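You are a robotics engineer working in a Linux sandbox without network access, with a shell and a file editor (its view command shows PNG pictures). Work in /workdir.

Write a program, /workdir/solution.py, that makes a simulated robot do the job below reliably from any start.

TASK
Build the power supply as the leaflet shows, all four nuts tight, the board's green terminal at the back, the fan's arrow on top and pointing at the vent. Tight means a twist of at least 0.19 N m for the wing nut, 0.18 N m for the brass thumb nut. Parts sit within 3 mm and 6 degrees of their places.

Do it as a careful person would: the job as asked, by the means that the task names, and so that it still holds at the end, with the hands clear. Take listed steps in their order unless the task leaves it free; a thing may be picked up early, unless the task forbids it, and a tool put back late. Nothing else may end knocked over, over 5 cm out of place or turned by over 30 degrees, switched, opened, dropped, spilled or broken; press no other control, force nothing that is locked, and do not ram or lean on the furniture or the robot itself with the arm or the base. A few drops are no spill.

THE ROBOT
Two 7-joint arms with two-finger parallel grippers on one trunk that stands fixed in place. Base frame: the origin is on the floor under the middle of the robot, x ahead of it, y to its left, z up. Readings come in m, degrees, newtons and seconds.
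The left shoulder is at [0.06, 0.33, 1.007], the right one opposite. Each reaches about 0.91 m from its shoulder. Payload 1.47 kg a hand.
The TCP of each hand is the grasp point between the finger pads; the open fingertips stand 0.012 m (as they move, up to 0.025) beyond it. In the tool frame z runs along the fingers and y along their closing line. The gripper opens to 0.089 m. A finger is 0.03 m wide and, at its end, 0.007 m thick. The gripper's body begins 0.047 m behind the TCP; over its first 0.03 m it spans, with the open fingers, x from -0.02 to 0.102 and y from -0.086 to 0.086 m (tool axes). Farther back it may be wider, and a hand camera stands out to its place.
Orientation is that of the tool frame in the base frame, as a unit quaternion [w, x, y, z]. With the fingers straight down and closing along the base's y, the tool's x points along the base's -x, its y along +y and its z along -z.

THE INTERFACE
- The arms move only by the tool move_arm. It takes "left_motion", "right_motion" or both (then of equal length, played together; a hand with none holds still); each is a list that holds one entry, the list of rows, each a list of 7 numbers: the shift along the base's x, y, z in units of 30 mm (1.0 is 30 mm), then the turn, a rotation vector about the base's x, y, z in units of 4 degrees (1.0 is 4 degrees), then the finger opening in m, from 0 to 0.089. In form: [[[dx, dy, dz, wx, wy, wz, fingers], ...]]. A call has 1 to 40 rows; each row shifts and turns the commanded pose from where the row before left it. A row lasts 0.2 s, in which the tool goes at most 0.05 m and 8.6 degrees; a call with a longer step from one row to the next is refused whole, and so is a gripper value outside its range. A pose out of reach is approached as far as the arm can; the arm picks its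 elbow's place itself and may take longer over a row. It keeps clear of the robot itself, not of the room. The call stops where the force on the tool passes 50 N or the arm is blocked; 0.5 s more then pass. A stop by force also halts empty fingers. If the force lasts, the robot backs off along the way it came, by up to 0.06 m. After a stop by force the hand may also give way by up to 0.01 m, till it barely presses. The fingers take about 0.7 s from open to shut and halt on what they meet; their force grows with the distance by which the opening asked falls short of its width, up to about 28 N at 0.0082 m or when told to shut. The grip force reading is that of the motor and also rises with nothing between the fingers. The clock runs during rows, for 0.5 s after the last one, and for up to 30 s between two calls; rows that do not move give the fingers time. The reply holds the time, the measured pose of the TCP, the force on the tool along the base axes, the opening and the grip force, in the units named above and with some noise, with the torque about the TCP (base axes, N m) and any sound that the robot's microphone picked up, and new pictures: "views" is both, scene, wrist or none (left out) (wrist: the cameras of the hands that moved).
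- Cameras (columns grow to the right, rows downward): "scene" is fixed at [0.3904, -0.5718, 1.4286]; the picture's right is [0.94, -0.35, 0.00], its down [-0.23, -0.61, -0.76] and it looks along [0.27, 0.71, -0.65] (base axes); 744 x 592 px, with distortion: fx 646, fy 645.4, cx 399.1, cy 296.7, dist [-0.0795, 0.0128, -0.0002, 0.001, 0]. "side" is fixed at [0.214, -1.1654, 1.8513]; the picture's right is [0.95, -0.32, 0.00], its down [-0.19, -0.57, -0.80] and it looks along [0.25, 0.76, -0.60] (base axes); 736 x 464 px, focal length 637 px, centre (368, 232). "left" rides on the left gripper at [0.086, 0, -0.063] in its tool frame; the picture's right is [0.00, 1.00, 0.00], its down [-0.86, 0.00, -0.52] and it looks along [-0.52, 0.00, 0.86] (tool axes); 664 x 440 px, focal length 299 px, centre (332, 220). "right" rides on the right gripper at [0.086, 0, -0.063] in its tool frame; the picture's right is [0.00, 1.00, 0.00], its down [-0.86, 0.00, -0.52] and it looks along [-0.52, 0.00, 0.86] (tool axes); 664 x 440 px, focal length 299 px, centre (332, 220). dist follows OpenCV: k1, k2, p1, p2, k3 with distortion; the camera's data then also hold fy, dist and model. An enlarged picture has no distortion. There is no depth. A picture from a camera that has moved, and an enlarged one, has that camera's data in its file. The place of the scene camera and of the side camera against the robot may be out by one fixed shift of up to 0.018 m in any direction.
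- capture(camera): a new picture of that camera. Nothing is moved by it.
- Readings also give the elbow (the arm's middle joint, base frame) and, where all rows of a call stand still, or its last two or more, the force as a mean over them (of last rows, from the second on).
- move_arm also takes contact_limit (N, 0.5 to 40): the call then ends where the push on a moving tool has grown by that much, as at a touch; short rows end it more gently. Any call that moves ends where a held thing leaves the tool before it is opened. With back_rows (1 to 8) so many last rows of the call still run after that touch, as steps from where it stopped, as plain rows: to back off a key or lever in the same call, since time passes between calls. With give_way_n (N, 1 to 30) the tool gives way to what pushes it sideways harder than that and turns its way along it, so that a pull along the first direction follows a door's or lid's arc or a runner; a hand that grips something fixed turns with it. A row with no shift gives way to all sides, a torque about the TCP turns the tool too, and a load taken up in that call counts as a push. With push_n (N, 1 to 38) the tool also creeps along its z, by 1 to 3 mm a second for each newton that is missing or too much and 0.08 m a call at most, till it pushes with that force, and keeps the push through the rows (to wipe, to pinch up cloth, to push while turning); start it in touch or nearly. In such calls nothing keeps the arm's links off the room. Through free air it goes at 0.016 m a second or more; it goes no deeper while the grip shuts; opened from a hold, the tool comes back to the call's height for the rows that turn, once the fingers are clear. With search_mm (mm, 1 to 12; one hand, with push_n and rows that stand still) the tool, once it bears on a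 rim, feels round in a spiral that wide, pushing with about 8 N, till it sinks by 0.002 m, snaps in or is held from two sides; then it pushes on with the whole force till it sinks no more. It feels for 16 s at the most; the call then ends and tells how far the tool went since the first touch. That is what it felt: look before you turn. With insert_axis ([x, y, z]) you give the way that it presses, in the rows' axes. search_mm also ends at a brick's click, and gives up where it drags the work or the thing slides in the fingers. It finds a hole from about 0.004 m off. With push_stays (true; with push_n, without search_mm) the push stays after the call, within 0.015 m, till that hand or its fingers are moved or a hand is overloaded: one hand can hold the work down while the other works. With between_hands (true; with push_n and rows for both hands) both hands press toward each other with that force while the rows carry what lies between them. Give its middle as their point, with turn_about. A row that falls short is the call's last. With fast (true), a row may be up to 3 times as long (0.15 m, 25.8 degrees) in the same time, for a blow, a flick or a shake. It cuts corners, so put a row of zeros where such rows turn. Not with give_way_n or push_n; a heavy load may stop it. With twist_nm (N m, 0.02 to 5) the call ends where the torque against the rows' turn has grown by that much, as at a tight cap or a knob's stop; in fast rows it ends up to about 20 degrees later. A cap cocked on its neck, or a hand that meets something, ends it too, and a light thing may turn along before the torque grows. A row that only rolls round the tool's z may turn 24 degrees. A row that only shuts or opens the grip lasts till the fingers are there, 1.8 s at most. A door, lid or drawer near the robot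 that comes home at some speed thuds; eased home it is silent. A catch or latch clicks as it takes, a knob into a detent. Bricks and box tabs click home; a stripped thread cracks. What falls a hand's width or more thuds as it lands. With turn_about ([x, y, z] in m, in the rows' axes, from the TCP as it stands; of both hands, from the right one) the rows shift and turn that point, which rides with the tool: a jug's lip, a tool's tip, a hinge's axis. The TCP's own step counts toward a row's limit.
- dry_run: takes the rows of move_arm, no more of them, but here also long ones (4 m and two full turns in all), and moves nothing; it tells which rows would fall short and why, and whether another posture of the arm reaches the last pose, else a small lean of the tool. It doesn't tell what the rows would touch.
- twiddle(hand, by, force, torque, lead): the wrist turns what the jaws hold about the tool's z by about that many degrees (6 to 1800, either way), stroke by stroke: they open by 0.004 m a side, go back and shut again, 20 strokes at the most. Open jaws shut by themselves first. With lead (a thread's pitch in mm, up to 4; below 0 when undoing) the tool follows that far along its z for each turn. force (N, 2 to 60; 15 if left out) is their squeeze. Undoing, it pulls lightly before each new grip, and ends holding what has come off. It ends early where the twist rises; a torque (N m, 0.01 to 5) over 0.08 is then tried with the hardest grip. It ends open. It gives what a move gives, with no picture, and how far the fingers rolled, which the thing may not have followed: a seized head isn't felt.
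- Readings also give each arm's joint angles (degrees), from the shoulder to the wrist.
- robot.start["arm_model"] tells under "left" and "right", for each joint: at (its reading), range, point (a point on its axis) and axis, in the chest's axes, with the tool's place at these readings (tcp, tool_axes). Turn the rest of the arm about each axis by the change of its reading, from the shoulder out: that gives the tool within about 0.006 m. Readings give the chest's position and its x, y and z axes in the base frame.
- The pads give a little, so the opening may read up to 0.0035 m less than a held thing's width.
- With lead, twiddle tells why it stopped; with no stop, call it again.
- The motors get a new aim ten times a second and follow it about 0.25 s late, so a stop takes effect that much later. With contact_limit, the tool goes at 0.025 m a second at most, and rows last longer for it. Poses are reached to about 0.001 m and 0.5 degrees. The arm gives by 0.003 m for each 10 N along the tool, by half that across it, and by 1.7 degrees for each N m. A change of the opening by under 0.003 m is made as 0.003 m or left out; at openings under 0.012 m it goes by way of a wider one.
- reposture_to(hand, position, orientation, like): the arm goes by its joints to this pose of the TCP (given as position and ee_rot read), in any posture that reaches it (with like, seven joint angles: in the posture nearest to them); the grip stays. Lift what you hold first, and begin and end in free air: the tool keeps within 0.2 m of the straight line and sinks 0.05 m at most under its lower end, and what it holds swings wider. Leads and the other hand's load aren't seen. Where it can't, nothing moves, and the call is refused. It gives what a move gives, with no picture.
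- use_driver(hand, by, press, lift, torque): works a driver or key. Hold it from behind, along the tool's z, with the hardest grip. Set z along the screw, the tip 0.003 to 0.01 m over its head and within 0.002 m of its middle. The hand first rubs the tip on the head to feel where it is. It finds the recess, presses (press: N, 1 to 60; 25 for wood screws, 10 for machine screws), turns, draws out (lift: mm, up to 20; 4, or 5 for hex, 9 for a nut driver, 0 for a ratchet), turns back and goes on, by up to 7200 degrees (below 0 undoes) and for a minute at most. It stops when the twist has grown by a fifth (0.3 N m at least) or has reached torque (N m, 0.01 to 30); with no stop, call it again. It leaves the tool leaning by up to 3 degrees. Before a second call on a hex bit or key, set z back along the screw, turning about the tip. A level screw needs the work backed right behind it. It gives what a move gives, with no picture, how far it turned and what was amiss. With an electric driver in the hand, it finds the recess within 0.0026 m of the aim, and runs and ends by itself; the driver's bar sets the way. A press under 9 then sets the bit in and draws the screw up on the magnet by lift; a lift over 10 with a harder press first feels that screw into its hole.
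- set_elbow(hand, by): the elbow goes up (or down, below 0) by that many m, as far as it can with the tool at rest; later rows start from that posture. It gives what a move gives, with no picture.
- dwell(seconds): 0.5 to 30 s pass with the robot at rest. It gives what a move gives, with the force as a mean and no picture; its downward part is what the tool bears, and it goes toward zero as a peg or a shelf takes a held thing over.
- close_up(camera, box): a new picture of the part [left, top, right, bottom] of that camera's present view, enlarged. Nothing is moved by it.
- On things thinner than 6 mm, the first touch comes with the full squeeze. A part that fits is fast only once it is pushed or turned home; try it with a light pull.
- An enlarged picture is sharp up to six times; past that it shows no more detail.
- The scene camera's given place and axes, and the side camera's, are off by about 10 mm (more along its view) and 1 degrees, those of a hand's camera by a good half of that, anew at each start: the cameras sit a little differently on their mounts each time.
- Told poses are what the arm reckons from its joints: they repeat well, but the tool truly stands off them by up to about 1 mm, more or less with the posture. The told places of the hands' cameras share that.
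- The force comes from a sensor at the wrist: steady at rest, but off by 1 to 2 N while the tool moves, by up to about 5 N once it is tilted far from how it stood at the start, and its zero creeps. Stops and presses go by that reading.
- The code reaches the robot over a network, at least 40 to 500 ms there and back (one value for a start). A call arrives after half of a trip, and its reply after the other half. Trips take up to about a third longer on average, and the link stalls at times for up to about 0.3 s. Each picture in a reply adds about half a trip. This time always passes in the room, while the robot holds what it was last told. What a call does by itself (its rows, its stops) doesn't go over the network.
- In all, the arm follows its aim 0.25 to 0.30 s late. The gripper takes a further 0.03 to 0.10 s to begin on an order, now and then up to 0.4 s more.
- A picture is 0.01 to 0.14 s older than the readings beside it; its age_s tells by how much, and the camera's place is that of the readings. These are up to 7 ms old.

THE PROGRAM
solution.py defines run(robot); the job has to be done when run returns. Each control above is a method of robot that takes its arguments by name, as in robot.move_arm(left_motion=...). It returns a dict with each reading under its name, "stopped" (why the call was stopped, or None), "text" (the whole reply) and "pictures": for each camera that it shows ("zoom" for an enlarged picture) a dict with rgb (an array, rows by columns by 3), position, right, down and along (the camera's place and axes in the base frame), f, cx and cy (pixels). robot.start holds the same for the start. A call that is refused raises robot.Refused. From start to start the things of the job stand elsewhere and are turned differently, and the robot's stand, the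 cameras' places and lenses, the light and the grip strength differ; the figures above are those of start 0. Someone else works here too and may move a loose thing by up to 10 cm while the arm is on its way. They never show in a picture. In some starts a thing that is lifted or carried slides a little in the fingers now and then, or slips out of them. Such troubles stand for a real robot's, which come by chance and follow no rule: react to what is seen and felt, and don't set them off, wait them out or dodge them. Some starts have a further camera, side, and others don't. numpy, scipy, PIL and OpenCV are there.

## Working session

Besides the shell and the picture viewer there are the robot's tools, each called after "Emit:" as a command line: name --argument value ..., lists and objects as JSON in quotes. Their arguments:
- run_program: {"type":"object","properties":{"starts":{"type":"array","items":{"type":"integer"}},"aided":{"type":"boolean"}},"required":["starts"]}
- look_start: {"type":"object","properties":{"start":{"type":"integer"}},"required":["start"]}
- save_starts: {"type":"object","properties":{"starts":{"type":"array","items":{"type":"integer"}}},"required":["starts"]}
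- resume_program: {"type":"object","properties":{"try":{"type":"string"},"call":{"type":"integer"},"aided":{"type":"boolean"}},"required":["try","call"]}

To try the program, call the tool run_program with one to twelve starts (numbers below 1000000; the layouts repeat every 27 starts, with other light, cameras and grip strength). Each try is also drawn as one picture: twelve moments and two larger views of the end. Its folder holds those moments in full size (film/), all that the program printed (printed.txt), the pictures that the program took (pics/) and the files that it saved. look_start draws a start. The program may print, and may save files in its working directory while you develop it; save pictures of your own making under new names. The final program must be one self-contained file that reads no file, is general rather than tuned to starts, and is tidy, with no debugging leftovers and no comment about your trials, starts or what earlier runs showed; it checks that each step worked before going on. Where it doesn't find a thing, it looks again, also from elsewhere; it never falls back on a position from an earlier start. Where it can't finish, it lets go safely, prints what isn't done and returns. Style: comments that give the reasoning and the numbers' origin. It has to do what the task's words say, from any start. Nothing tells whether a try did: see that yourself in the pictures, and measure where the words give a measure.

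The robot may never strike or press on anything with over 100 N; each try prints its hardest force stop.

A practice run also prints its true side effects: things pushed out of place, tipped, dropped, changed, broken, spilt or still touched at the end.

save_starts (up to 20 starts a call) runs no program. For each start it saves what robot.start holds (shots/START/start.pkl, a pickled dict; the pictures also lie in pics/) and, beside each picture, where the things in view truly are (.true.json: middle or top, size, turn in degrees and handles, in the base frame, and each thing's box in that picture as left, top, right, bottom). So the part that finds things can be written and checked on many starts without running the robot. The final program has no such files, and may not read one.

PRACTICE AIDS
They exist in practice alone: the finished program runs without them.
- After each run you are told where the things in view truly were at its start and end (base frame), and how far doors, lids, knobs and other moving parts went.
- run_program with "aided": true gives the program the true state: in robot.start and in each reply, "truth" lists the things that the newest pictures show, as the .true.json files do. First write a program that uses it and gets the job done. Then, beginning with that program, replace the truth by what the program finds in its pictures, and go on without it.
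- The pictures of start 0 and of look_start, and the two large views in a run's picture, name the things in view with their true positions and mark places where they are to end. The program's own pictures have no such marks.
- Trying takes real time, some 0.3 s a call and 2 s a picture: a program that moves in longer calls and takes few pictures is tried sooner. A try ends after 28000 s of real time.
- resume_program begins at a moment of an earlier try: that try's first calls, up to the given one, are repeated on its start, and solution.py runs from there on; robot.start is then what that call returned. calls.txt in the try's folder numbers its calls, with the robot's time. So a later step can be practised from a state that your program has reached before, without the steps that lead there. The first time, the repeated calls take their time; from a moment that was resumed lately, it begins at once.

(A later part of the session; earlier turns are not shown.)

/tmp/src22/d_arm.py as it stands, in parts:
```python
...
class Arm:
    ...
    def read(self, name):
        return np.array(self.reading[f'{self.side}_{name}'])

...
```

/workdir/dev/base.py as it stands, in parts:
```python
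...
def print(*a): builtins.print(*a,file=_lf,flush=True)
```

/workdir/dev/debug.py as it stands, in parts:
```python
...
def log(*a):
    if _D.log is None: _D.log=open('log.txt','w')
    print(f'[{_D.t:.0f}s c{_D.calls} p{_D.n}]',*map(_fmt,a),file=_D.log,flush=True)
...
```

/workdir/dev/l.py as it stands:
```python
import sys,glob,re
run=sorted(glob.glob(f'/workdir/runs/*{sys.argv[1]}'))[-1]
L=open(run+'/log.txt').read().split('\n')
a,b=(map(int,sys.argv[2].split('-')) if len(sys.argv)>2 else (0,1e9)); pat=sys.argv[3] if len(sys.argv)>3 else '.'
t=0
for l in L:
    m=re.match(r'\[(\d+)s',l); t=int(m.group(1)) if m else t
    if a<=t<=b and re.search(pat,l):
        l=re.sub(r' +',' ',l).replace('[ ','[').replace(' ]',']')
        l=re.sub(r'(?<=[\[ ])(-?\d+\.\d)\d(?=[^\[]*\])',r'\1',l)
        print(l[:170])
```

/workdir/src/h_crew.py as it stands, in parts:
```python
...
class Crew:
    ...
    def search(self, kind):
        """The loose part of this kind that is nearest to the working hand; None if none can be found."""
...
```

Emit:
run_program --starts '[289,299,301,303,304,307,310,311,315,317,319,323]' --aided true

```text
start 289: the program ran to its end; ended at 2238 s after 1327 calls; force stops 0; side effects: none; picture: runs/023_start289/film.png
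truly, at the start (base frame, m): rubber pad middle [0.539, 0.278, 0.764], turned -85.0 degrees; ring transformer middle [0.735, 0.31, 0.768], turned 21.0 degrees; steel clamp disc middle [0.628, 0.286, 0.764], turned -85.0 degrees; rubber pad middle [0.529, 0.377, 0.764], turned -85.0 degrees; ring transformer middle [0.717, 0.442, 0.768], turned 104.0 degrees; steel clamp disc middle [0.619, 0.386, 0.764], turned -85.0 degrees; nylon spacer middle [0.617, -0.259, 0.759], turned 20.0 degrees; nylon spacer middle [0.478, -0.212, 0.747], turned 159.0 degrees; nylon spacer middle [0.638, -0.095, 0.759], turned 106.0 degrees; nylon spacer middle [0.7, -0.298, 0.759], turned 4.0 degrees; rectifier board middle [0.724, -0.136, 0.78], turned -85.0 degrees; cooling fan middle [0.757, -0.236, 0.782], turned 6.0 degrees; wing nut middle [0.577, 0.179, 0.759], turned -81.0 degrees; wing nut middle [0.491, 0.112, 0.759], turned 33.0 degrees; brass thumb nut middle [0.477, 0.032, 0.752], turned -89.0 degrees; brass thumb nut middle [0.567, -0.072, 0.759], turned 92.0 degrees
truly, at the end (base frame, m): rubber pad middle [0.679, 0.178, 0.761], turned -154.0 degrees; ring transformer middle [0.679, 0.177, 0.779], turned -52.0 degrees; steel clamp disc middle [0.68, 0.177, 0.796], turned -112.0 degrees; rubber pad middle [0.686, 0.099, 0.761], turned -115.0 degrees; ring transformer middle [0.686, 0.099, 0.779], turned 52.0 degrees; steel clamp disc middle [0.686, 0.099, 0.796], turned -109.0 degrees; nylon spacer middle [0.736, 0.049, 0.767], turned -59.0 degrees; nylon spacer middle [0.74, -0.003, 0.767], turned 9.0 degrees; nylon spacer middle [0.648, -0.01, 0.767], turned -16.0 degrees; rectifier board middle [0.693, 0.02, 0.79], turned -85.0 degrees; cooling fan middle [0.698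, -0.05, 0.79], turned -85.0 degrees; wing nut middle [0.679, 0.177, 0.806], turned 171.0 degrees; wing nut middle [0.685, 0.099, 0.806], turned -33.0 degrees; brass thumb nut middle [0.644, 0.042, 0.783], turned 174.0 degrees; brass thumb nut middle [0.74, -0.003, 0.783], turned 97.0 degrees
A setback: the fingers missed the spacer.
A setback: the fingers missed the spacer.
A setback: the fingers missed the spacer.
A setback: the spacer is not where it was.
A setback: there is no way to take the thumb nut.
The power supply is built.

start 299: the program ran to its end; ended at 1777 s after 958 calls; force stops 0; side effects: none; picture: runs/023_start299/film.png
truly, at the start (base frame, m): rubber pad middle [0.507, 0.207, 0.764], turned -87.0 degrees; ring transformer middle [0.589, 0.41, 0.765], turned 27.0 degrees; steel clamp disc middle [0.597, 0.212, 0.764], turned -87.0 degrees; rubber pad middle [0.501, 0.306, 0.764], turned -87.0 degrees; ring transformer middle [0.728, 0.208, 0.768], turned -118.0 degrees; steel clamp disc middle [0.591, 0.312, 0.764], turned -87.0 degrees; nylon spacer middle [0.664, -0.293, 0.759], turned 33.0 degrees; nylon spacer middle [0.452, -0.363, 0.747], turned 146.0 degrees; nylon spacer middle [0.768, -0.32, 0.759], turned -146.0 degrees; nylon spacer middle [0.541, -0.178, 0.759], turned 135.0 degrees; rectifier board middle [0.677, -0.214, 0.78], turned -87.0 degrees; cooling fan middle [0.708, -0.344, 0.782], turned 158.0 degrees; wing nut middle [0.519, 0.136, 0.759], turned 130.0 degrees; wing nut middle [0.453, 0.115, 0.759], turned -106.0 degrees; brass thumb nut middle [0.439, -0.049, 0.747], turned 51.0 degrees; brass thumb nut middle [0.516, -0.123, 0.759], turned -136.0 degrees
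truly, at the end (base frame, m): rubber pad middle [0.644, 0.099, 0.761], turned -144.0 degrees; ring transformer middle [0.649, 0.021, 0.779], turned -113.0 degrees; steel clamp disc middle [0.644, 0.1, 0.796], turned -68.0 degrees; rubber pad middle [0.649, 0.021, 0.761], turned -111.0 degrees; ring transformer middle [0.645, 0.099, 0.779], turned -165.0 degrees; steel clamp disc middle [0.649, 0.022, 0.796], turned -142.0 degrees; nylon spacer middle [0.605, -0.034, 0.767], turned 120.0 degrees; nylon spacer middle [0.697, -0.03, 0.767], turned -174.0 degrees; nylon spacer middle [0.607, -0.087, 0.767], turned -80.0 degrees; nylon spacer middle [0.7, -0.081, 0.767], turned 100.0 degrees; rectifier board middle [0.652, -0.059, 0.79], turned -87.0 degrees; cooling fan middle [0.656, -0.128, 0.79], turned -87.0 degrees; wing nut middle [0.644, 0.099, 0.806], turned -179.0 degrees; wing nut middle [0.648, 0.021, 0.806], turned 30.0 degrees; brass thumb nut middle [0.605, -0.035, 0.783], turned 60.0 degrees; brass thumb nut middle [0.7, -0.082, 0.783], turned -157.0 degrees
A setback: the spacer is not where it was.
A setback: the thumb nut slipped out of the fingers.
The power supply is built.

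start 301: the program ran to its end; ended at 2649 s after 1202 calls; force stops 0; side effects: none; picture: runs/023_start301/film.png
truly, at the start (base frame, m): rubber pad middle [0.574, 0.34, 0.764], turned -85.0 degrees; ring transformer middle [0.805, 0.397, 0.768], turned 173.0 degrees; steel clamp disc middle [0.664, 0.347, 0.764], turned -85.0 degrees; rubber pad middle [0.566, 0.44, 0.764], turned -85.0 degrees; ring transformer middle [0.675, 0.551, 0.764], turned 65.0 degrees; steel clamp disc middle [0.656, 0.447, 0.764], turned -85.0 degrees; nylon spacer middle [0.56, 0.217, 0.759], turned 112.0 degrees; nylon spacer middle [0.627, 0.055, 0.759], turned 4.0 degrees; nylon spacer middle [0.828, 0.089, 0.759], turned -144.0 degrees; nylon spacer middle [0.643, -0.185, 0.759], turned 129.0 degrees; rectifier board middle [0.753, -0.077, 0.78], turned -85.0 degrees; cooling fan middle [0.821, -0.191, 0.782], turned 29.0 degrees; wing nut middle [0.51, 0.202, 0.749], turned 55.0 degrees; wing nut middle [0.606, 0.184, 0.759], turned -31.0 degrees; brass thumb nut middle [0.546, 0.107, 0.759], turned -68.0 degrees; brass thumb nut middle [0.56, -0.056, 0.759], turned 42.0 degrees
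truly, at the end (base frame, m): rubber pad middle [0.713, 0.238, 0.761], turned -122.0 degrees; ring transformer middle [0.713, 0.237, 0.779], turned 109.0 degrees; steel clamp disc middle [0.713, 0.238, 0.796], turned -127.0 degrees; rubber pad middle [0.718, 0.159, 0.761], turned -166.0 degrees; ring transformer middle [0.719, 0.159, 0.779], turned -67.0 degrees; steel clamp disc middle [0.719, 0.16, 0.796], turned -92.0 degrees; nylon spacer middle [0.769, 0.109, 0.767], turned 101.0 degrees; nylon spacer middle [0.774, 0.058, 0.767], turned -60.0 degrees; nylon spacer middle [0.677, 0.103, 0.767], turned -109.0 degrees; nylon spacer middle [0.681, 0.051, 0.767], turned 171.0 degrees; rectifier board middle [0.726, 0.081, 0.79], turned -85.0 degrees; cooling fan middle [0.73, 0.011, 0.79], turned -85.0 degrees; wing nut middle [0.719, 0.16, 0.806], turned -9.0 degrees; wing nut middle [0.713, 0.238, 0.806], turned 179.0 degrees; brass thumb nut middle [0.773, 0.058, 0.783], turned 17.0 degrees; brass thumb nut middle [0.677, 0.102, 0.783], turned 75.0 degrees
A setback: the spacer slipped out of the fingers.
A setback: the spacer is not where it was.
A setback: the thumb nut slipped out of the fingers.
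A setback: the wing nut slipped out of the fingers.
A setback: the fan slipped out of the fingers.
A setback: the fan slipped out of the fingers.
The power supply is built.

start 303: the program ran to its end; ended at 1656 s after 966 calls; force stops 0; side effects: none; picture: runs/023_start303/film.png
truly, at the start (base frame, m): rubber pad middle [0.499, 0.463, 0.764], turned -77.0 degrees; ring transformer middle [0.679, 0.516, 0.768], turned 95.0 degrees; steel clamp disc middle [0.587, 0.482, 0.764], turned -77.0 degrees; rubber pad middle [0.478, 0.56, 0.764], turned -77.0 degrees; ring transformer middle [0.718, 0.636, 0.765], turned -171.0 degrees; steel clamp disc middle [0.566, 0.58, 0.764], turned -77.0 degrees; nylon spacer middle [0.681, -0.098, 0.759], turned 166.0 degrees; nylon spacer middle [0.502, 0.225, 0.759], turned -158.0 degrees; nylon spacer middle [0.504, 0.051, 0.746], turned -79.0 degrees; nylon spacer middle [0.667, -0.035, 0.759], turned -50.0 degrees; rectifier board middle [0.734, 0.074, 0.78], turned -77.0 degrees; cooling fan middle [0.789, 0.004, 0.782], turned 153.0 degrees; wing nut middle [0.459, 0.367, 0.759], turned 21.0 degrees; wing nut middle [0.493, 0.3, 0.759], turned -67.0 degrees; brass thumb nut middle [0.574, 0.2, 0.759], turned -145.0 degrees; brass thumb nut middle [0.575, 0.11, 0.759], turned -173.0 degrees
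truly, at the end (base frame, m): rubber pad middle [0.65, 0.379, 0.761], turned -105.0 degrees; ring transformer middle [0.65, 0.378, 0.779], turned 20.0 degrees; steel clamp disc middle [0.65, 0.379, 0.796], turned -85.0 degrees; rubber pad middle [0.665, 0.301, 0.761], turned 173.0 degrees; ring transformer middle [0.666, 0.301, 0.779], turned 134.0 degrees; steel clamp disc middle [0.666, 0.301, 0.796], turned -96.0 degrees; nylon spacer middle [0.641, 0.189, 0.767], turned 123.0 degrees; nylon spacer middle [0.731, 0.207, 0.767], turned -168.0 degrees; nylon spacer middle [0.721, 0.258, 0.767], turned -147.0 degrees; nylon spacer middle [0.631, 0.24, 0.767], turned -26.0 degrees; rectifier board middle [0.682, 0.224, 0.79], turned -79.0 degrees; cooling fan middle [0.695, 0.156, 0.79], turned -79.0 degrees; wing nut middle [0.665, 0.302, 0.806], turned -173.0 degrees; wing nut middle [0.65, 0.378, 0.806], turned -156.0 degrees; brass thumb nut middle [0.732, 0.207, 0.783], turned -162.0 degrees; brass thumb nut middle [0.631, 0.24, 0.783], turned -140.0 degrees
A setback: the board slipped out of the fingers.
A setback: the thumb nut slipped out of the fingers.
A setback: the transformer slipped out of the fingers.
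The power supply is built.

start 304: the program ran to its end; ended at 1716 s after 1015 calls; force stops 0; side effects: none; picture: runs/023_start304/film.png
truly, at the start (base frame, m): rubber pad middle [0.447, 0.467, 0.764], turned -75.0 degrees; ring transformer middle [0.626, 0.514, 0.768], turned -75.0 degrees; steel clamp disc middle [0.534, 0.49, 0.764], turned -75.0 degrees; rubber pad middle [0.422, 0.564, 0.764], turned -75.0 degrees; ring transformer middle [0.501, 0.67, 0.768], turned 75.0 degrees; steel clamp disc middle [0.509, 0.587, 0.764], turned -75.0 degrees; nylon spacer middle [0.796, 0.126, 0.746], turned 113.0 degrees; nylon spacer middle [0.723, -0.104, 0.747], turned 0.0 degrees; nylon spacer middle [0.548, -0.04, 0.759], turned 169.0 degrees; nylon spacer middle [0.621, 0.06, 0.759], turned -155.0 degrees; rectifier board middle [0.695, 0.087, 0.78], turned -75.0 degrees; cooling fan middle [0.754, 0.022, 0.782], turned 162.0 degrees; wing nut middle [0.431, 0.379, 0.759], turned -71.0 degrees; wing nut middle [0.487, 0.293, 0.759], turned 3.0 degrees; brass thumb nut middle [0.431, 0.198, 0.752], turned -75.0 degrees; brass thumb nut middle [0.512, 0.121, 0.759], turned 108.0 degrees
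truly, at the end (base frame, m): rubber pad middle [0.602, 0.387, 0.761], turned -88.0 degrees; ring transformer middle [0.603, 0.387, 0.779], turned -126.0 degrees; steel clamp disc middle [0.602, 0.387, 0.796], turned -65.0 degrees; rubber pad middle [0.623, 0.312, 0.761], turned 167.0 degrees; ring transformer middle [0.622, 0.312, 0.779], turned 9.0 degrees; steel clamp disc middle [0.623, 0.312, 0.796], turned -141.0 degrees; nylon spacer middle [0.591, 0.248, 0.767], turned 60.0 degrees; nylon spacer middle [0.603, 0.198, 0.767], turned -90.0 degrees; nylon spacer middle [0.693, 0.22, 0.767], turned -96.0 degrees; nylon spacer middle [0.68, 0.272, 0.767], turned 176.0 degrees; rectifier board middle [0.642, 0.234, 0.79], turned -76.0 degrees; cooling fan middle [0.66, 0.167, 0.79], turned -75.0 degrees; wing nut middle [0.622, 0.312, 0.806], turned -173.0 degrees; wing nut middle [0.602, 0.388, 0.806], turned -175.0 degrees; brass thumb nut middle [0.591, 0.248, 0.783], turned -138.0 degrees; brass thumb nut middle [0.693, 0.221, 0.783], turned 165.0 degrees
The power supply is built.

start 307: the program ran to its end; ended at 1825 s after 956 calls; force stops 0; side effects: none; picture: runs/023_start307/film.png
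truly, at the start (base frame, m): rubber pad middle [0.496, 0.296, 0.764], turned -87.0 degrees; ring transformer middle [0.58, 0.498, 0.765], turned -97.0 degrees; steel clamp disc middle [0.586, 0.301, 0.764], turned -87.0 degrees; rubber pad middle [0.49, 0.395, 0.764], turned -87.0 degrees; ring transformer middle [0.495, 0.498, 0.764], turned 104.0 degrees; steel clamp disc middle [0.58, 0.401, 0.764], turned -87.0 degrees; nylon spacer middle [0.691, -0.224, 0.759], turned 1.0 degrees; nylon spacer middle [0.563, -0.103, 0.759], turned -65.0 degrees; nylon spacer middle [0.507, -0.085, 0.759], turned -49.0 degrees; nylon spacer middle [0.502, -0.24, 0.759], turned -114.0 degrees; rectifier board middle [0.667, -0.125, 0.78], turned -87.0 degrees; cooling fan middle [0.652, -0.358, 0.75], turned 104.0 degrees; wing nut middle [0.432, 0.223, 0.759], turned 39.0 degrees; wing nut middle [0.425, 0.12, 0.747], turned 96.0 degrees; brass thumb nut middle [0.434, 0.012, 0.751], turned -66.0 degrees; brass thumb nut middle [0.493, -0.007, 0.759], turned -46.0 degrees
truly, at the end (base frame, m): rubber pad middle [0.633, 0.19, 0.761], turned -100.0 degrees; ring transformer middle [0.633, 0.191, 0.779], turned 103.0 degrees; steel clamp disc middle [0.633, 0.19, 0.796], turned -93.0 degrees; rubber pad middle [0.636, 0.111, 0.761], turned -119.0 degrees; ring transformer middle [0.637, 0.112, 0.779], turned -36.0 degrees; steel clamp disc middle [0.637, 0.112, 0.796], turned -134.0 degrees; nylon spacer middle [0.685, 0.06, 0.767], turned 124.0 degrees; nylon spacer middle [0.688, 0.009, 0.767], turned -16.0 degrees; nylon spacer middle [0.593, 0.055, 0.767], turned 3.0 degrees; nylon spacer middle [0.596, 0.004, 0.767], turned -63.0 degrees; rectifier board middle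 [0.642, 0.032, 0.79], turned -87.0 degrees; cooling fan middle [0.645, -0.038, 0.79], turned -87.0 degrees; wing nut middle [0.637, 0.112, 0.806], turned 44.0 degrees; wing nut middle [0.632, 0.19, 0.806], turned 165.0 degrees; brass thumb nut middle [0.594, 0.055, 0.783], turned -69.0 degrees; brass thumb nut middle [0.688, 0.009, 0.783], turned -121.0 degrees
The power supply is built.

start 310: the program ran to its end; ended at 1675 s after 960 calls; force stops 0; side effects: none; picture: runs/023_start310/film.png
truly, at the start (base frame, m): rubber pad middle [0.529, 0.444, 0.764], turned -75.0 degrees; ring transformer middle [0.708, 0.491, 0.768], turned -75.0 degrees; steel clamp disc middle [0.616, 0.467, 0.764], turned -75.0 degrees; rubber pad middle [0.503, 0.541, 0.764], turned -75.0 degrees; ring transformer middle [0.672, 0.612, 0.768], turned 67.0 degrees; steel clamp disc middle [0.591, 0.564, 0.764], turned -75.0 degrees; nylon spacer middle [0.702, -0.176, 0.746], turned 7.0 degrees; nylon spacer middle [0.543, 0.148, 0.759], turned -173.0 degrees; nylon spacer middle [0.82, -0.124, 0.747], turned -133.0 degrees; nylon spacer middle [0.504, 0.208, 0.747], turned -71.0 degrees; rectifier board middle [0.778, 0.065, 0.78], turned -75.0 degrees; cooling fan middle [0.872, -0.027, 0.782], turned -162.0 degrees; wing nut middle [0.493, 0.344, 0.759], turned -161.0 degrees; wing nut middle [0.559, 0.287, 0.761], turned 15.0 degrees; brass thumb nut middle [0.603, 0.132, 0.759], turned 154.0 degrees; brass thumb nut middle [0.654, 0.071, 0.759], turned -167.0 degrees
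truly, at the end (base frame, m): rubber pad middle [0.684, 0.367, 0.761], turned -91.0 degrees; ring transformer middle [0.684, 0.366, 0.779], turned -123.0 degrees; steel clamp disc middle [0.684, 0.366, 0.796], turned -76.0 degrees; rubber pad middle [0.703, 0.29, 0.761], turned -179.0 degrees; ring transformer middle [0.703, 0.29, 0.779], turned -8.0 degrees; steel clamp disc middle [0.703, 0.29, 0.796], turned -93.0 degrees; nylon spacer middle [0.685, 0.177, 0.767], turned 53.0 degrees; nylon spacer middle [0.774, 0.199, 0.767], turned 160.0 degrees; nylon spacer middle [0.762, 0.25, 0.767], turned 117.0 degrees; nylon spacer middle [0.673, 0.227, 0.767], turned -68.0 degrees; rectifier board middle [0.724, 0.214, 0.79], turned -76.0 degrees; cooling fan middle [0.741, 0.145, 0.79], turned -75.0 degrees; wing nut middle [0.703, 0.29, 0.806], turned 177.0 degrees; wing nut middle [0.684, 0.366, 0.806], turned -1.0 degrees; brass thumb nut middle [0.774, 0.199, 0.783], turned 179.0 degrees; brass thumb nut middle [0.672, 0.227, 0.783], turned -164.0 degrees
A setback: the fingers missed the spacer.
The power supply is built.

start 311: the program ran to its end; ended at 1549 s after 887 calls; force stops 0; side effects: none; picture: runs/023_start311/film.png
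truly, at the start (base frame, m): rubber pad middle [0.517, 0.359, 0.764], turned -85.0 degrees; ring transformer middle [0.701, 0.377, 0.768], turned -85.0 degrees; steel clamp disc middle [0.606, 0.368, 0.764], turned -85.0 degrees; rubber pad middle [0.507, 0.459, 0.764], turned -85.0 degrees; ring transformer middle [0.751, 0.547, 0.765], turned 0.0 degrees; steel clamp disc middle [0.597, 0.467, 0.764], turned -85.0 degrees; nylon spacer middle [0.463, 0.104, 0.747], turned -95.0 degrees; nylon spacer middle [0.626, -0.14, 0.759], turned 43.0 degrees; nylon spacer middle [0.491, -0.098, 0.759], turned -112.0 degrees; nylon spacer middle [0.563, 0.107, 0.759], turned 53.0 degrees; rectifier board middle [0.702, -0.055, 0.78], turned -85.0 degrees; cooling fan middle [0.734, -0.149, 0.782], turned 63.0 degrees; wing nut middle [0.536, 0.299, 0.759], turned 88.0 degrees; wing nut middle [0.523, 0.235, 0.759], turned 78.0 degrees; brass thumb nut middle [0.511, 0.119, 0.759], turned -61.0 degrees; brass thumb nut middle [0.516, -0.012, 0.759], turned 162.0 degrees
truly, at the end (base frame, m): rubber pad middle [0.656, 0.257, 0.761], turned -112.0 degrees; ring transformer middle [0.658, 0.258, 0.779], turned -121.0 degrees; steel clamp disc middle [0.658, 0.258, 0.796], turned -81.0 degrees; rubber pad middle [0.664, 0.18, 0.761], turned 171.0 degrees; ring transformer middle [0.665, 0.18, 0.779], turned -60.0 degrees; steel clamp disc middle [0.664, 0.179, 0.796], turned -131.0 degrees; nylon spacer middle [0.715, 0.131, 0.767], turned -76.0 degrees; nylon spacer middle [0.628, 0.071, 0.767], turned 44.0 degrees; nylon spacer middle [0.719, 0.079, 0.767], turned -126.0 degrees; nylon spacer middle [0.623, 0.123, 0.767], turned 107.0 degrees; rectifier board middle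 [0.672, 0.101, 0.79], turned -85.0 degrees; cooling fan middle [0.678, 0.031, 0.79], turned -85.0 degrees; wing nut middle [0.664, 0.18, 0.806], turned 179.0 degrees; wing nut middle [0.657, 0.258, 0.806], turned -159.0 degrees; brass thumb nut middle [0.719, 0.079, 0.783], turned -66.0 degrees; brass thumb nut middle [0.623, 0.122, 0.783], turned -163.0 degrees
The power supply is built.

start 315: the program ran to its end; ended at 2116 s after 1132 calls; force stops 1, the hardest at 50 N; side effects: none; picture: runs/023_start315/film.png
truly, at the start (base frame, m): rubber pad middle [0.61, 0.152, 0.764], turned -92.0 degrees; ring transformer middle [0.706, 0.35, 0.764], turned 130.0 degrees; steel clamp disc middle [0.7, 0.148, 0.764], turned -92.0 degrees; rubber pad middle [0.615, 0.252, 0.764], turned -92.0 degrees; ring transformer middle [0.85, 0.224, 0.768], turned -148.0 degrees; steel clamp disc middle [0.705, 0.248, 0.764], turned -92.0 degrees; nylon spacer middle [0.539, 0.004, 0.759], turned 129.0 degrees; nylon spacer middle [0.6, -0.395, 0.759], turned -45.0 degrees; nylon spacer middle [0.615, -0.324, 0.759], turned -39.0 degrees; nylon spacer middle [0.544, -0.139, 0.759], turned 135.0 degrees; rectifier board middle [0.737, -0.284, 0.78], turned -92.0 degrees; cooling fan middle [0.711, -0.455, 0.782], turned -171.0 degrees; wing nut middle [0.595, 0.092, 0.759], turned 141.0 degrees; wing nut middle [0.594, -0.008, 0.761], turned -2.0 degrees; brass thumb nut middle [0.55, -0.087, 0.759], turned 50.0 degrees; brass thumb nut middle [0.538, -0.21, 0.759], turned -108.0 degrees
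truly, at the end (base frame, m): rubber pad middle [0.736, 0.031, 0.761], turned -126.0 degrees; ring transformer middle [0.732, -0.047, 0.779], turned -19.0 degrees; steel clamp disc middle [0.735, 0.031, 0.796], turned -96.0 degrees; rubber pad middle [0.731, -0.047, 0.761], turned -95.0 degrees; ring transformer middle [0.735, 0.032, 0.779], turned 150.0 degrees; steel clamp disc middle [0.732, -0.047, 0.796], turned -147.0 degrees; nylon spacer middle [0.775, -0.102, 0.767], turned 124.0 degrees; nylon spacer middle [0.681, -0.15, 0.767], turned 45.0 degrees; nylon spacer middle [0.684, -0.098, 0.767], turned 24.0 degrees; nylon spacer middle [0.772, -0.155, 0.767], turned 94.0 degrees; rectifier board middle [0.729, -0.127, 0.79], turned -93.0 degrees; cooling fan middle [0.725, -0.196, 0.79], turned -93.0 degrees; wing nut middle [0.732, -0.047, 0.806], turned -155.0 degrees; wing nut middle [0.735, 0.031, 0.806], turned -23.0 degrees; brass thumb nut middle [0.773, -0.155, 0.783], turned 37.0 degrees; brass thumb nut middle [0.683, -0.099, 0.783], turned -87.0 degrees
A setback: the thumb nut is not where it was.
A setback: the fingers missed the wing nut.
A setback: the fingers missed the wing nut.
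A setback: the fingers missed the wing nut.
A setback: the fingers missed the wing nut.
A setback: the fingers missed the wing nut.
The power supply is built.

start 317: the program ran to its end; ended at 1646 s after 869 calls; force stops 0; side effects: none; picture: runs/023_start317/film.png
truly, at the start (base frame, m): rubber pad middle [0.533, 0.059, 0.764], turned -102.0 degrees; ring transformer middle [0.756, 0.085, 0.768], turned 25.0 degrees; steel clamp disc middle [0.621, 0.04, 0.764], turned -102.0 degrees; rubber pad middle [0.554, 0.157, 0.764], turned -102.0 degrees; ring transformer middle [0.721, 0.225, 0.764], turned -64.0 degrees; steel clamp disc middle [0.642, 0.138, 0.764], turned -102.0 degrees; nylon spacer middle [0.45, -0.124, 0.759], turned -174.0 degrees; nylon spacer middle [0.5, -0.464, 0.759], turned -64.0 degrees; nylon spacer middle [0.372, -0.549, 0.746], turned -15.0 degrees; nylon spacer middle [0.576, -0.459, 0.759], turned 36.0 degrees; rectifier board middle [0.585, -0.392, 0.78], turned -102.0 degrees; cooling fan middle [0.587, -0.53, 0.782], turned -75.0 degrees; wing nut middle [0.435, -0.032, 0.749], turned 25.0 degrees; wing nut middle [0.463, -0.087, 0.759], turned 145.0 degrees; brass thumb nut middle [0.393, -0.209, 0.751], turned 76.0 degrees; brass thumb nut middle [0.393, -0.317, 0.759], turned 179.0 degrees
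truly, at the end (base frame, m): rubber pad middle [0.635, -0.081, 0.761], turned -83.0 degrees; ring transformer middle [0.636, -0.082, 0.779], turned -59.0 degrees; steel clamp disc middle [0.635, -0.082, 0.796], turned -113.0 degrees; rubber pad middle [0.619, -0.157, 0.761], turned -100.0 degrees; ring transformer middle [0.619, -0.158, 0.779], turned 162.0 degrees; steel clamp disc middle [0.619, -0.158, 0.796], turned -152.0 degrees; nylon spacer middle [0.641, -0.271, 0.767], turned 59.0 degrees; nylon spacer middle [0.653, -0.221, 0.767], turned -10.0 degrees; nylon spacer middle [0.551, -0.251, 0.767], turned -172.0 degrees; nylon spacer middle [0.563, -0.2, 0.767], turned 76.0 degrees; rectifier board middle [0.602, -0.236, 0.79], turned -103.0 degrees; cooling fan middle [0.588, -0.304, 0.79], turned -102.0 degrees; wing nut middle [0.619, -0.158, 0.806], turned -110.0 degrees; wing nut middle [0.636, -0.082, 0.806], turned 59.0 degrees; brass thumb nut middle [0.642, -0.271, 0.783], turned 67.0 degrees; brass thumb nut middle [0.563, -0.201, 0.783], turned -140.0 degrees
The power supply is built.

start 319: the program ran to its end; ended at 1812 s after 881 calls; force stops 0; side effects: none; picture: runs/023_start319/film.png
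truly, at the start (base frame, m): rubber pad middle [0.506, 0.346, 0.764], turned -75.0 degrees; ring transformer middle [0.691, 0.419, 0.768], turned 49.0 degrees; steel clamp disc middle [0.593, 0.369, 0.764], turned -75.0 degrees; rubber pad middle [0.481, 0.443, 0.764], turned -75.0 degrees; ring transformer middle [0.688, 0.552, 0.768], turned -6.0 degrees; steel clamp disc middle [0.568, 0.465, 0.764], turned -75.0 degrees; nylon spacer middle [0.593, -0.124, 0.759], turned 0.0 degrees; nylon spacer middle [0.598, -0.23, 0.759], turned -170.0 degrees; nylon spacer middle [0.759, -0.194, 0.759], turned -170.0 degrees; nylon spacer middle [0.692, -0.219, 0.759], turned 171.0 degrees; rectifier board middle [0.754, -0.034, 0.78], turned -75.0 degrees; cooling fan middle [0.825, -0.138, 0.782], turned 10.0 degrees; wing nut middle [0.492, 0.264, 0.759], turned -2.0 degrees; wing nut middle [0.551, 0.207, 0.759], turned 16.0 degrees; brass thumb nut middle [0.528, 0.049, 0.759], turned 168.0 degrees; brass thumb nut middle [0.552, 0.008, 0.759], turned -74.0 degrees
truly, at the end (base frame, m): rubber pad middle [0.66, 0.268, 0.761], turned -78.0 degrees; ring transformer middle [0.66, 0.268, 0.779], turned 14.0 degrees; steel clamp disc middle [0.661, 0.268, 0.796], turned -81.0 degrees; rubber pad middle [0.681, 0.193, 0.761], turned -166.0 degrees; ring transformer middle [0.68, 0.192, 0.779], turned -69.0 degrees; steel clamp disc middle [0.681, 0.192, 0.796], turned -65.0 degrees; nylon spacer middle [0.751, 0.101, 0.767], turned 27.0 degrees; nylon spacer middle [0.662, 0.079, 0.767], turned 167.0 degrees; nylon spacer middle [0.738, 0.151, 0.767], turned 122.0 degrees; rectifier board middle [0.7, 0.115, 0.79], turned -76.0 degrees; cooling fan middle [0.717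, 0.048, 0.79], turned -75.0 degrees; wing nut middle [0.68, 0.193, 0.806], turned 130.0 degrees; wing nut middle [0.66, 0.268, 0.806], turned -177.0 degrees; brass thumb nut middle [0.751, 0.101, 0.783], turned -115.0 degrees; brass thumb nut middle [0.649, 0.129, 0.783], turned -42.0 degrees
A setback: the thumb nut is not where it was.
The power supply is built.

start 323: the program ran to its end; ended at 1615 s after 941 calls; force stops 0; side effects: none; picture: runs/023_start323/film.png
truly, at the start (base frame, m): rubber pad middle [0.582, 0.19, 0.764], turned -103.0 degrees; ring transformer middle [0.79, 0.341, 0.766], turned -170.0 degrees; steel clamp disc middle [0.669, 0.17, 0.764], turned -103.0 degrees; rubber pad middle [0.603, 0.288, 0.764], turned -103.0 degrees; ring transformer middle [0.815, 0.169, 0.768], turned 170.0 degrees; steel clamp disc middle [0.691, 0.268, 0.764], turned -103.0 degrees; nylon spacer middle [0.576, -0.356, 0.759], turned 141.0 degrees; nylon spacer middle [0.5, -0.124, 0.759], turned 95.0 degrees; nylon spacer middle [0.44, -0.132, 0.759], turned 8.0 degrees; nylon spacer middle [0.659, -0.39, 0.759], turned 153.0 degrees; rectifier board middle [0.629, -0.261, 0.78], turned -103.0 degrees; cooling fan middle [0.72, -0.361, 0.779], turned 99.0 degrees; wing nut middle [0.487, 0.135, 0.751], turned -58.0 degrees; wing nut middle [0.521, 0.055, 0.759], turned -79.0 degrees; brass thumb nut middle [0.464, -0.021, 0.759], turned -177.0 degrees; brass thumb nut middle [0.435, -0.188, 0.759], turned 99.0 degrees
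truly, at the end (base frame, m): rubber pad middle [0.684, 0.049, 0.761], turned -143.0 degrees; ring transformer middle [0.666, -0.027, 0.779], turned 76.0 degrees; steel clamp disc middle [0.684, 0.049, 0.796], turned -47.0 degrees; rubber pad middle [0.665, -0.028, 0.761], turned -176.0 degrees; ring transformer middle [0.683, 0.049, 0.779], turned 108.0 degrees; steel clamp disc middle [0.666, -0.027, 0.796], turned -82.0 degrees; nylon spacer middle [0.686, -0.141, 0.767], turned -171.0 degrees; nylon spacer middle [0.609, -0.069, 0.767], turned 176.0 degrees; nylon spacer middle [0.698, -0.089, 0.767], turned 18.0 degrees; nylon spacer middle [0.597, -0.12, 0.767], turned -175.0 degrees; rectifier board middle [0.648, -0.104, 0.79], turned -103.0 degrees; cooling fan middle [0.633, -0.174, 0.79], turned -103.0 degrees; wing nut middle [0.683, 0.049, 0.806], turned 180.0 degrees; wing nut middle [0.666, -0.027, 0.806], turned 166.0 degrees; brass thumb nut middle [0.687, -0.141, 0.783], turned 168.0 degrees; brass thumb nut middle [0.609, -0.07, 0.783], turned 128.0 degrees
A setback: the wing nut is not where it was.
A setback: the fingers missed the wing nut.
The power supply is built.
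```

```bash
cd /workdir; for s in 289 319; do python dev/l.py 023_start$s 0-9999 'seated spacer'; done; for r in runs/023*; do echo $r $(grep tighten $r/log.txt | sed 's/.*tighten \(\w\)\w* .*max \([0-9.]*\).*/\1\2/') startF $(grep -c "start nut False" $r/log.txt) chassis $(grep -c " chassis " $r/log.txt) $(tail -1 $r/log.txt | cut -d']' -f2); done
```

```text
[246s c137 p50] seated spacer 0.11 [0.2 -0.0 11.4] yaw -88.51 TRUE[-105.4 -92.8 -9.5] t0 y107.0
[249s c140 p51] seated spacer 0.06 [-0.1 0.1 10.1] yaw -84.03 TRUE[-104.9 -93.1 -9.6] t0 y107.0
[252s c143 p52] seated spacer 0.07 [0.1 -0.0 12.6] yaw -85.35 TRUE[-105. -92.8 -9.5] t0 y107.0
[341s c197 p58] seated spacer 0.84 [0.0 -0.4 -0.6] yaw -82.18 TRUE[-0. -0.1 -0.9] t0 y10.0
[379s c222 p61] seated spacer 0.87 [0.5 -0.7 0.5] yaw -83.73 TRUE[0.3 -1.1 -1.3] t0 y61.0
[410s c245 p64] seated spacer 0.09 [-0.1 -0.0 11.9] yaw -83.43 TRUE[2.6 -50.1 -2.7] t0 y10.0
[412s c248 p65] seated spacer 0.03 [0.0 0.0 6.2] yaw -85.01 TRUE[3.8 -50. -4.2] t0 y10.0
[415s c251 p66] seated spacer 0.02 [-0. 0. 5.9] yaw -84.70 TRUE[3.1 -49.5 -4.1] t0 y10.0
[440s c269 p69] seated spacer 0.09 [-0.0 -0.2 11.6] yaw -84.13 TRUE[2.8 -50.3 -4.4] t0 y10.0
[443s c272 p70] seated spacer 0.04 [0. 0. 6.] yaw -84.76 TRUE[3.6 -49.8 -4.2] t0 y10.0
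[446s c275 p71] seated spacer 0.01 [-0.0 -0.0 10.8] yaw -84.65 TRUE[3.2 -49.9 -3.6] t0 y10.0
[472s c296 p75] seated spacer 0.09 [-0.1 0.0 12.0] yaw -83.86 TRUE[2.7 -49.7 -2.7] t0 y10.0
[475s c299 p76] seated spacer 0.04 [0.0 -0.1 7.1] yaw -85.25 TRUE[3.4 -50. -4.4] t0 y10.0
[478s c302 p77] seated spacer 0.03 [0. 0. 6.] yaw -84.80 TRUE[2.9 -49.4 -3.9] t0 y10.0
[537s c333 p81] seated spacer 0.09 [0.2 0.0 11.7] yaw -85.66 TRUE[2.5 -50.7 -4.4] t0 y10.0
[540s c336 p82] seated spacer 0.02 [0.1 -0.0 7.3] yaw -85.17 TRUE[3.4 -49.9 -4.4] t0 y10.0
[542s c339 p83] seated spacer 0.02 [0. 0.0 6.3] yaw -84.78 TRUE[2.8 -49.5 -4.] t0 y10.0
[584s c363 p86] seated spacer 0.93 [-0.1 -0.2 -0.4] yaw -86.82 TRUE[-1.6 0.7 -2.2] t180 y-58.0
[692s c430 p99] seated spacer 0.86 [-0.3 0.1 -0.2] yaw -87.09 TRUE[-0.8 -0.5 -1.4] t0 y-15.0
[216s c101 p44] seated spacer 0.95 [0.2 -0.1 -0.8] yaw -77.11 TRUE[0.8 0.1 -0.] t0 y27.0
[264s c127 p47] seated spacer 0.69 [-0.1 0.2 -0.3] yaw -73.42 TRUE[-0.1 -0.5 -1.] t0 y-150.0
[317s c156 p50] seated spacer 0.85 [-0.1 -0.3 -0.5] yaw -73.48 TRUE[-0.2 -0.1 -0.3] t0 y123.0
[364s c182 p53] seated spacer 0.91 [0.2 0.3 -0.8] yaw -74.33 TRUE[1. -0.5 -1.1] t0 y167.0
runs/023_start289 t0.27 t0.26 w0.30 w0.30 startF 1 chassis 57 cpu 294.14 real 6491.02 MB 188
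runs/023_start299 t0.24 t0.26 w0.30 w0.31 startF 0 chassis 37 cpu 200.70 real 5231.89 MB 186
runs/023_start301 t0.31 t0.23 w0.33 w0.31 startF 0 chassis 34 cpu 322.38 real 7252.35 MB 214
runs/023_start303 t0.25 t0.26 w0.30 w0.34 startF 0 chassis 33 cpu 256.56 real 4863.83 MB 193
runs/023_start304 t0.25 t0.27 w0.31 w0.30 startF 0 chassis 24 cpu 244.64 real 5135.39 MB 190
runs/023_start307 t0.25 t0.29 w0.31 w0.30 startF 0 chassis 24 cpu 171.85 real 6264.76 MB 243
runs/023_start310 t0.30 t0.26 w0.31 w0.32 startF 0 chassis 24 cpu 179.15 real 5282.58 MB 196
runs/023_start311 t0.27 t0.25 w0.32 w0.31 startF 0 chassis 24 cpu 188.69 real 4770.79 MB 189
runs/023_start315 t0.24 t0.27 w0.33 w0.33 startF 0 chassis 32 cpu 225.01 real 6606.36 MB 190
runs/023_start317 t0.24 t0.28 w0.30 w0.31 startF 0 chassis 24 cpu 179.66 real 5118.34 MB 193
runs/023_start319 t0.28 t0.31 w0.33 w0.32 startF 0 chassis 26 cpu 180.15 real 5682.02 MB 196
runs/023_start323 t0.29 t0.24 w0.33 w0.34 startF 0 chassis 24 cpu 260.45 real 4924.60 MB 189
```

```bash
cd /workdir; python dev/l.py 023_start315 1300-1900 'plan|take|TROUBLE|examine True wing|lower|grip' | cut -c1-140 | head -60
```

```text
[1406s c770 p98] lower [-0.0 0.0 -0.7] [0.3 -0.8 -0.1] None
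[1427s c790 p98] tighten wing nut grip 25.0 3.20 height -0.09 max 0.33 n 10 0 16 20 21 20 23 26 27 29 33
[1434s c796 p99] plan wing nut left 13.30 final False give 3 grip [34.8] [3.8] tilt 0 65 spare 134.17
[1442s c800 p99] examine True wing nut 0.90 82.35 [-153.7 -141.4 -2.0] tilt 90.31 0 TRUE[1.1 0. 0.4] t90 y141.0
[1442s c800 p100] plan wing nut left 18.26 final False give 3 grip [34.8] [3.9] tilt 60 -6 spare 22.05
[1454s c804 p100] examine True wing nut 0.87 81.59 [-153.3 -141.3 -1.8] tilt 90.48 0 TRUE[1. 0.4 0.2] t90 y141.0
[1454s c804 p101] plan wing nut left 16.77 final False give 3 grip [34.8] [3.9] tilt 60 -6 spare 23.38
[1464s c809 p101] lower [-0.0 0.3 0.8] [0.3 -0.7 1.9] None
[1465s c810 p101] take wing nut width 34.87 0.00 force [0.5 -1.2 2.9]
[1470s c815 p102] TROUBLE the fingers missed the wing nut
[1470s c815 p102] plan wing nut left 18.43 final False give 3 grip [34.8] [5.6] tilt 45 -21 spare 54.64
[1488s c821 p103] examine True wing nut 0.88 75.66 [-124.9 -171.5 -3.1] tilt 118.49 0 TRUE[0.5 -0.5 0.3] t118 y-61.0
[1488s c821 p104] plan wing nut left 22.95 final False give 7 grip [35.6] [3.4] tilt -13 70 spare 183.34
[1498s c825 p104] examine True wing nut 0.92 82.54 [-124.9 -171.5 -3.1] tilt 118.42 0 TRUE[0.4 -0.5 0.4] t118 y-61.0
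[1498s c825 p105] plan wing nut left 21.45 final False give 7 grip [35.6] [3.4] tilt -13 70 spare 182.79
[1508s c830 p105] lower [0.2 -0.1 0.3] [0.1 -0.5 -0.1] None
[1510s c831 p105] take wing nut width 35.60 0.00 force [-0.9 -1.7 2.2]
[1515s c836 p106] TROUBLE the fingers missed the wing nut
[1515s c836 p106] plan wing nut left 24.47 final False give 7 grip [35.6] [3.5] tilt 43 -40 spare 220.01
[1525s c840 p106] examine True wing nut 0.93 82.62 [-126.6 -170.3 -3.2] tilt 118.72 0 TRUE[0.2 -0.2 0.4] t118 y-67.0
[1525s c840 p107] plan wing nut left 23.18 final False give 7 grip [35.6] [3.5] tilt 44 -40 spare 236.19
[1537s c847 p107] lower [-0.1 0.3 0.7] [0. -0.8 1.2] None
[1539s c848 p107] take wing nut width 35.60 0.00 force [-1.7 -0.2 4.3]
[1545s c853 p108] TROUBLE the fingers missed the wing nut
[1545s c853 p108] plan wing nut right 16.15 final False give 5 grip [35.4] [1.2] tilt 0 0 spare 90.08
[1559s c859 p108] examine True wing nut 0.93 80.59 [-124.6 -155.0 -2.8] tilt 118.30 0 TRUE[0. 0.5 0.1] t118 y-34.0
[1559s c859 p109] plan wing nut right 15.22 final False give 5 grip [35.5] [1.0] tilt 0 0 spare 72.72
[1570s c863 p109] lower [0.0 0. 0.1] [-1.1 -0.7 0.] None
[1571s c864 p109] take wing nut width 35.51 35.60 force [-1. -0.8 0.4]
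[1575s c867 p109] grip wing nut 0 0.83 0.83 [-0. -0.0 0.2] [0.0 -0.3 -0.0]
[1584s c873 p110] lower [0.0 0.2 0.3] [-0.4 -1.1 0.2] None
[1588s c878 p110] examine True wing nut 0.90 75.78 [-60.1 -169.2 -2.9] tilt 118.25 0 TRUE[0. 0.3 0.1] t118 y-64.0
[1588s c878 p111] plan wing nut left 26.84 final False give 7 grip [35.6] [3.4] tilt -13 70 spare 147.67
[1601s c884 p111] examine True wing nut 0.93 83.37 [-60.0 -170.4 -3.2] tilt 118.58 0 TRUE[1.3 0.3 0.5] t118 y-64.0
[1601s c884 p112] plan wing nut left 28.51 final False give 7 grip [35.6] [3.5] tilt 44 -40 spare 182.79
[1612s c888 p112] examine True wing nut 0.94 83.21 [-60.3 -170.0 -3.3] tilt 118.90 0 TRUE[0.9 0.1 0.5] t118 y-64.0
[1612s c888 p113] plan wing nut left 27.05 final False give 7 grip [35.6] [3.5] tilt 44 -40 spare 182.90
[1624s c895 p113] lower [0.2 -0.2 1.0] [-0.2 -0.4 1.8] None
[1625s c896 p113] take wing nut width 35.60 0.00 force [-2. 0.3 3.6]
[1631s c901 p114] TROUBLE the fingers missed the wing nut
[1631s c901 p114] plan wing nut right 16.04 final False give 5 grip [35.4] [1.0] tilt 0 0 spare 124.18
[1644s c907 p114] examine True wing nut 0.91 78.91 [-67.0 -153.9 -2.9] tilt 118.31 0 TRUE[-0.5 0.1 0.2] t118 y-105.0
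[1644s c907 p115] plan wing nut right 15.72 final False give 5 grip [35.5] [1.1] tilt 0 0 spare 105.73
[1652s c911 p115] examine True wing nut 0.88 73.74 [-67.1 -153.9 -2.9] tilt 118.30 0 TRUE[-0.5 -0. 0.1] t118 y-105.0
[1652s c911 p116] plan wing nut right 14.59 final False give 5 grip [35.5] [1.1] tilt 0 0 spare 105.65
[1666s c918 p116] lower [-0.2 -0.1 -0.1] [-0.7 -1.2 0.3] None
[1668s c919 p116] take wing nut width 35.53 35.60 force [-0.8 -1.3 1.6]
[1672s c922 p116] grip wing nut 0 0.89 0.89 [0. 0.1 0.2] [0.0 -0.2 0.0]
[1677s c925 p117] lower [-0.0 -0.3 0.3] [-0.4 -1. -0.1] None
[1682s c930 p117] examine True wing nut 0.90 76.41 [-59.4 -169.2 -2.9] tilt 118.25 0 TRUE[-0.9 0.1 0.1] t118 y-76.0
[1682s c930 p118] plan wing nut left 26.97 final False give 7 grip [35.6] [3.4] tilt -13 70 spare 158.42
[1694s c936 p118] examine True wing nut 0.91 81.50 [-59.5 -170.3 -3.3] tilt 118.46 0 TRUE[0.2 -0.1 0.5] t118 y-76.0
[1694s c936 p119] plan wing nut left 32.45 final False give 7 grip [35.6] [3.5] tilt 43 -40 spare 213.81
[1704s c940 p119] examine True wing nut 0.92 81.01 [-59.4 -170.4 -3.2] tilt 118.52 0 TRUE[0.2 -0. 0.5] t118 y-76.0
[1704s c940 p120] plan wing nut left 30.95 final False give 7 grip [35.6] [3.5] tilt 44 -40 spare 213.62
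[1716s c947 p120] lower [0.0 0.8 0.7] [-0.2 -0.6 1.8] None
[1717s c948 p120] take wing nut width 35.60 0.00 force [-1.9 -1.6 3.6]
[1723s c953 p121] TROUBLE the fingers missed the wing nut
[1723s c953 p121] plan wing nut right 15.95 final False give 5 grip [35.5] [1.0] tilt 0 0 spare 124.12
[1736s c959 p121] examine True wing nut 0.88 75.94 [-58.5 -155.1 -1.7] tilt 90.00 0 TRUE[-1. -0.5 -0.] t90 y-105.0
```

```bash
cd /workdir; cat > dev/stats2.py <<'E'
import glob,re,collections
rows=collections.defaultdict(list)
for r in sorted(glob.glob('/workdir/runs/0[12][0-9]_*')):
    if int(r.split('/')[-1][:3])<19: continue
    try: L=open(r+'/log.txt').read().split('\n')
    except: continue
    rest=None; pend=None
    for l in L:
        if m:=re.search(r'examine True wing nut.* t(\d+) y',l):
            rest=int(m.group(1))
            if pend: rows[pend[0]].append(pend[1]+str(rest)); pend=None
        if m:=re.search(r'plan wing nut \w+ ([\d.]+) final (\w+) give (\d+) grip \[([\d.]+) *\] \[([\d.]+) *\] tilt (-?\d+) (-?\d+)',l): pl=m.groups()
        if 'take wing nut' in l and pl[1]=='False':
            t0,t1=int(pl[5]),int(pl[6])
            pend=[(min((0,43,55,75,90,105,118,135,180),key=lambda x:abs(x-rest)),'give'+pl[2],'w%d'%(round(float(pl[3])/5)*5),'t%d'%(round(t0/15)*15)),'']
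        if pend and 'missed' in l: pend[1]='M'
        if pend and 'slipped' in l: pend[1]='S'
for k in sorted(rows): print(k,' '.join(rows[k]))
E
python dev/stats2.py; python dev/l.py 023_start289 380-545 'plan|take|TROUBLE|examine True spac|lower|grip' | cut -c1-140 | head -30
```

```text
(0, 'give3', 'w35', 't0') 0 0 0
(0, 'give5', 'w35', 't30') 118 118
(0, 'give5', 'w35', 't45') 118 118 118 0 118
(0, 'give5', 'w35', 't60') S0 0 0 90 M0 M0 118
(75, 'give5', 'w30', 't0') 118 118 118 118 118 118 118 118 118 118
(75, 'give5', 'w30', 't15') 118 118
(90, 'give3', 'w35', 't0') 90 0 0 0 0 0 0 118 44 0 0 0 0 0 0 0 0 0 0 0 0 0 0 0 0 0 0 0 0 0 M118 0 0 0 0 0 0 118 0 0 103 0 0 0 0 0 0 0 0 0 0 0 0 0 0 0 0 0 0
(90, 'give3', 'w35', 't45') M118 0 0 118
(90, 'give3', 'w35', 't60') 0 0 S0 S94 0 118 M118
(90, 'give5', 'w30', 't0') 90 118 118
(90, 'give5', 'w35', 't0') 90 118 90 90 90
(90, 'give7', 'w35', 't0') 0 0 0 0
(105, 'give5', 'w15', 't0') M118
(118, 'give3', 'w35', 't30') 118 118
(118, 'give5', 'w35', 't-15') 118
(118, 'give5', 'w35', 't0') 118 118 118 118 118 118 118 118 118 118 118 118 118 118
(118, 'give7', 'w35', 't-15') 118 0 M90 0 118 0 0 118 0 0 0 118 M118 0 118 0 S0 118 90 S118 0 0 0 0 0 S118 S119 0 0 S118 0 0 M118 44
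(118, 'give7', 'w35', 't45') 0 M90 M118 M118 118 118 M0 M118 M118 M90 0 M90 M118 S0 M118 M118 M90 M90
[388s c228 p62] examine True spacer 0.94 45.87 [267.5 -236.0 -13.6] tilt 0.81 0 TRUE[-0.9 0.4 -0.5] t180 y159.0
[388s c228 p63] plan spacer left 2.42 final True give 12 grip [14.] [1.1] tilt 16 15 spare 105.19
[399s c235 p63] lower [-0.3 -0.1 2.6] [-0.7 0.5 3.2] None
[399s c235 p63] take spacer width 14.00 24.00 force [-0.7 0.5 3.2]
[404s c240 p64] TROUBLE the fingers missed the spacer
[415s c251 p67] plan spacer left 3.92 final True give 12 grip [14.] [0.4] tilt 31 30 spare 129.54
[421s c255 p67] examine True spacer 0.94 44.37 [267.3 -237.3 -16.4] tilt 0.95 0 TRUE[-0.2 1.7 -0.4] t180 y159.0
[421s c255 p68] plan spacer left 2.90 final True give 12 grip [14.] [1.1] tilt 31 30 spare 119.60
[429s c259 p68] lower [0.0 -0.1 3.5] [0.2 0. 0.4] stopped in row 6 (
[429s c259 p68] take spacer width 14.00 23.70 force [0.2 0. 0.4]
[434s c264 p69] TROUBLE the fingers missed the spacer
[446s c275 p72] plan spacer left 4.35 final True give 12 grip [14.] [0.8] tilt 46 45 spare 144.99
[452s c279 p72] examine True spacer 0.93 38.64 [268.0 -237.7 -15.9] tilt 0.36 0 TRUE[0.1 2.2 -0.3] t180 y159.0
[452s c279 p73] plan spacer left 3.00 final True give 12 grip [14.] [0.8] tilt 45 45 spare 133.47
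[462s c286 p73] lower [0.2 -0.1 4.2] [0.2 0.3 0.6] stopped in row 6 (
[462s c286 p73] take spacer width 14.00 24.00 force [0.2 0.3 0.6]
[467s c291 p74] TROUBLE the fingers missed the spacer
[478s c302 p78] plan spacer left 5.93 final True give 12 grip [14.] [1.1] tilt -15 -15 spare 29.60
[486s c306 p78] examine True spacer 0.84 38.03 [265.4 -233.9 -16.3] tilt 0.18 0 TRUE[-3.6 -0.4 -0.3] t180 y159.0
[486s c306 p79] plan spacer left 5.01 final True give 12 grip [14.] [1.1] tilt -15 -15 spare 45.24
[494s c310 p79] lower [0.4 -1.2 2.1] [-0.1 0.5 1.] stopped in row 5 (
[495s c311 p79] take spacer width 14.00 14.10 force [0. 0.2 0.5]
[507s c315 p79] grip spacer 9 0.90 0.78 [2.5 0.0 -3.3] [0.0 -0.5 -0.0]
[525s c323 p80] lower [0.6 -0.0 2.2] [-0.3 1.2 3.3] None
[530s c328 p80] examine True spacer 0.99 45.71 [268. -237.1 -11.0] tilt 0.37 0 TRUE[-0.7 1. -2.9] t180 y159.0
[542s c339 p84] plan spacer left 7.18 final True give 12 grip [14.] [0.7] tilt -15 -15 spare 38.36
```

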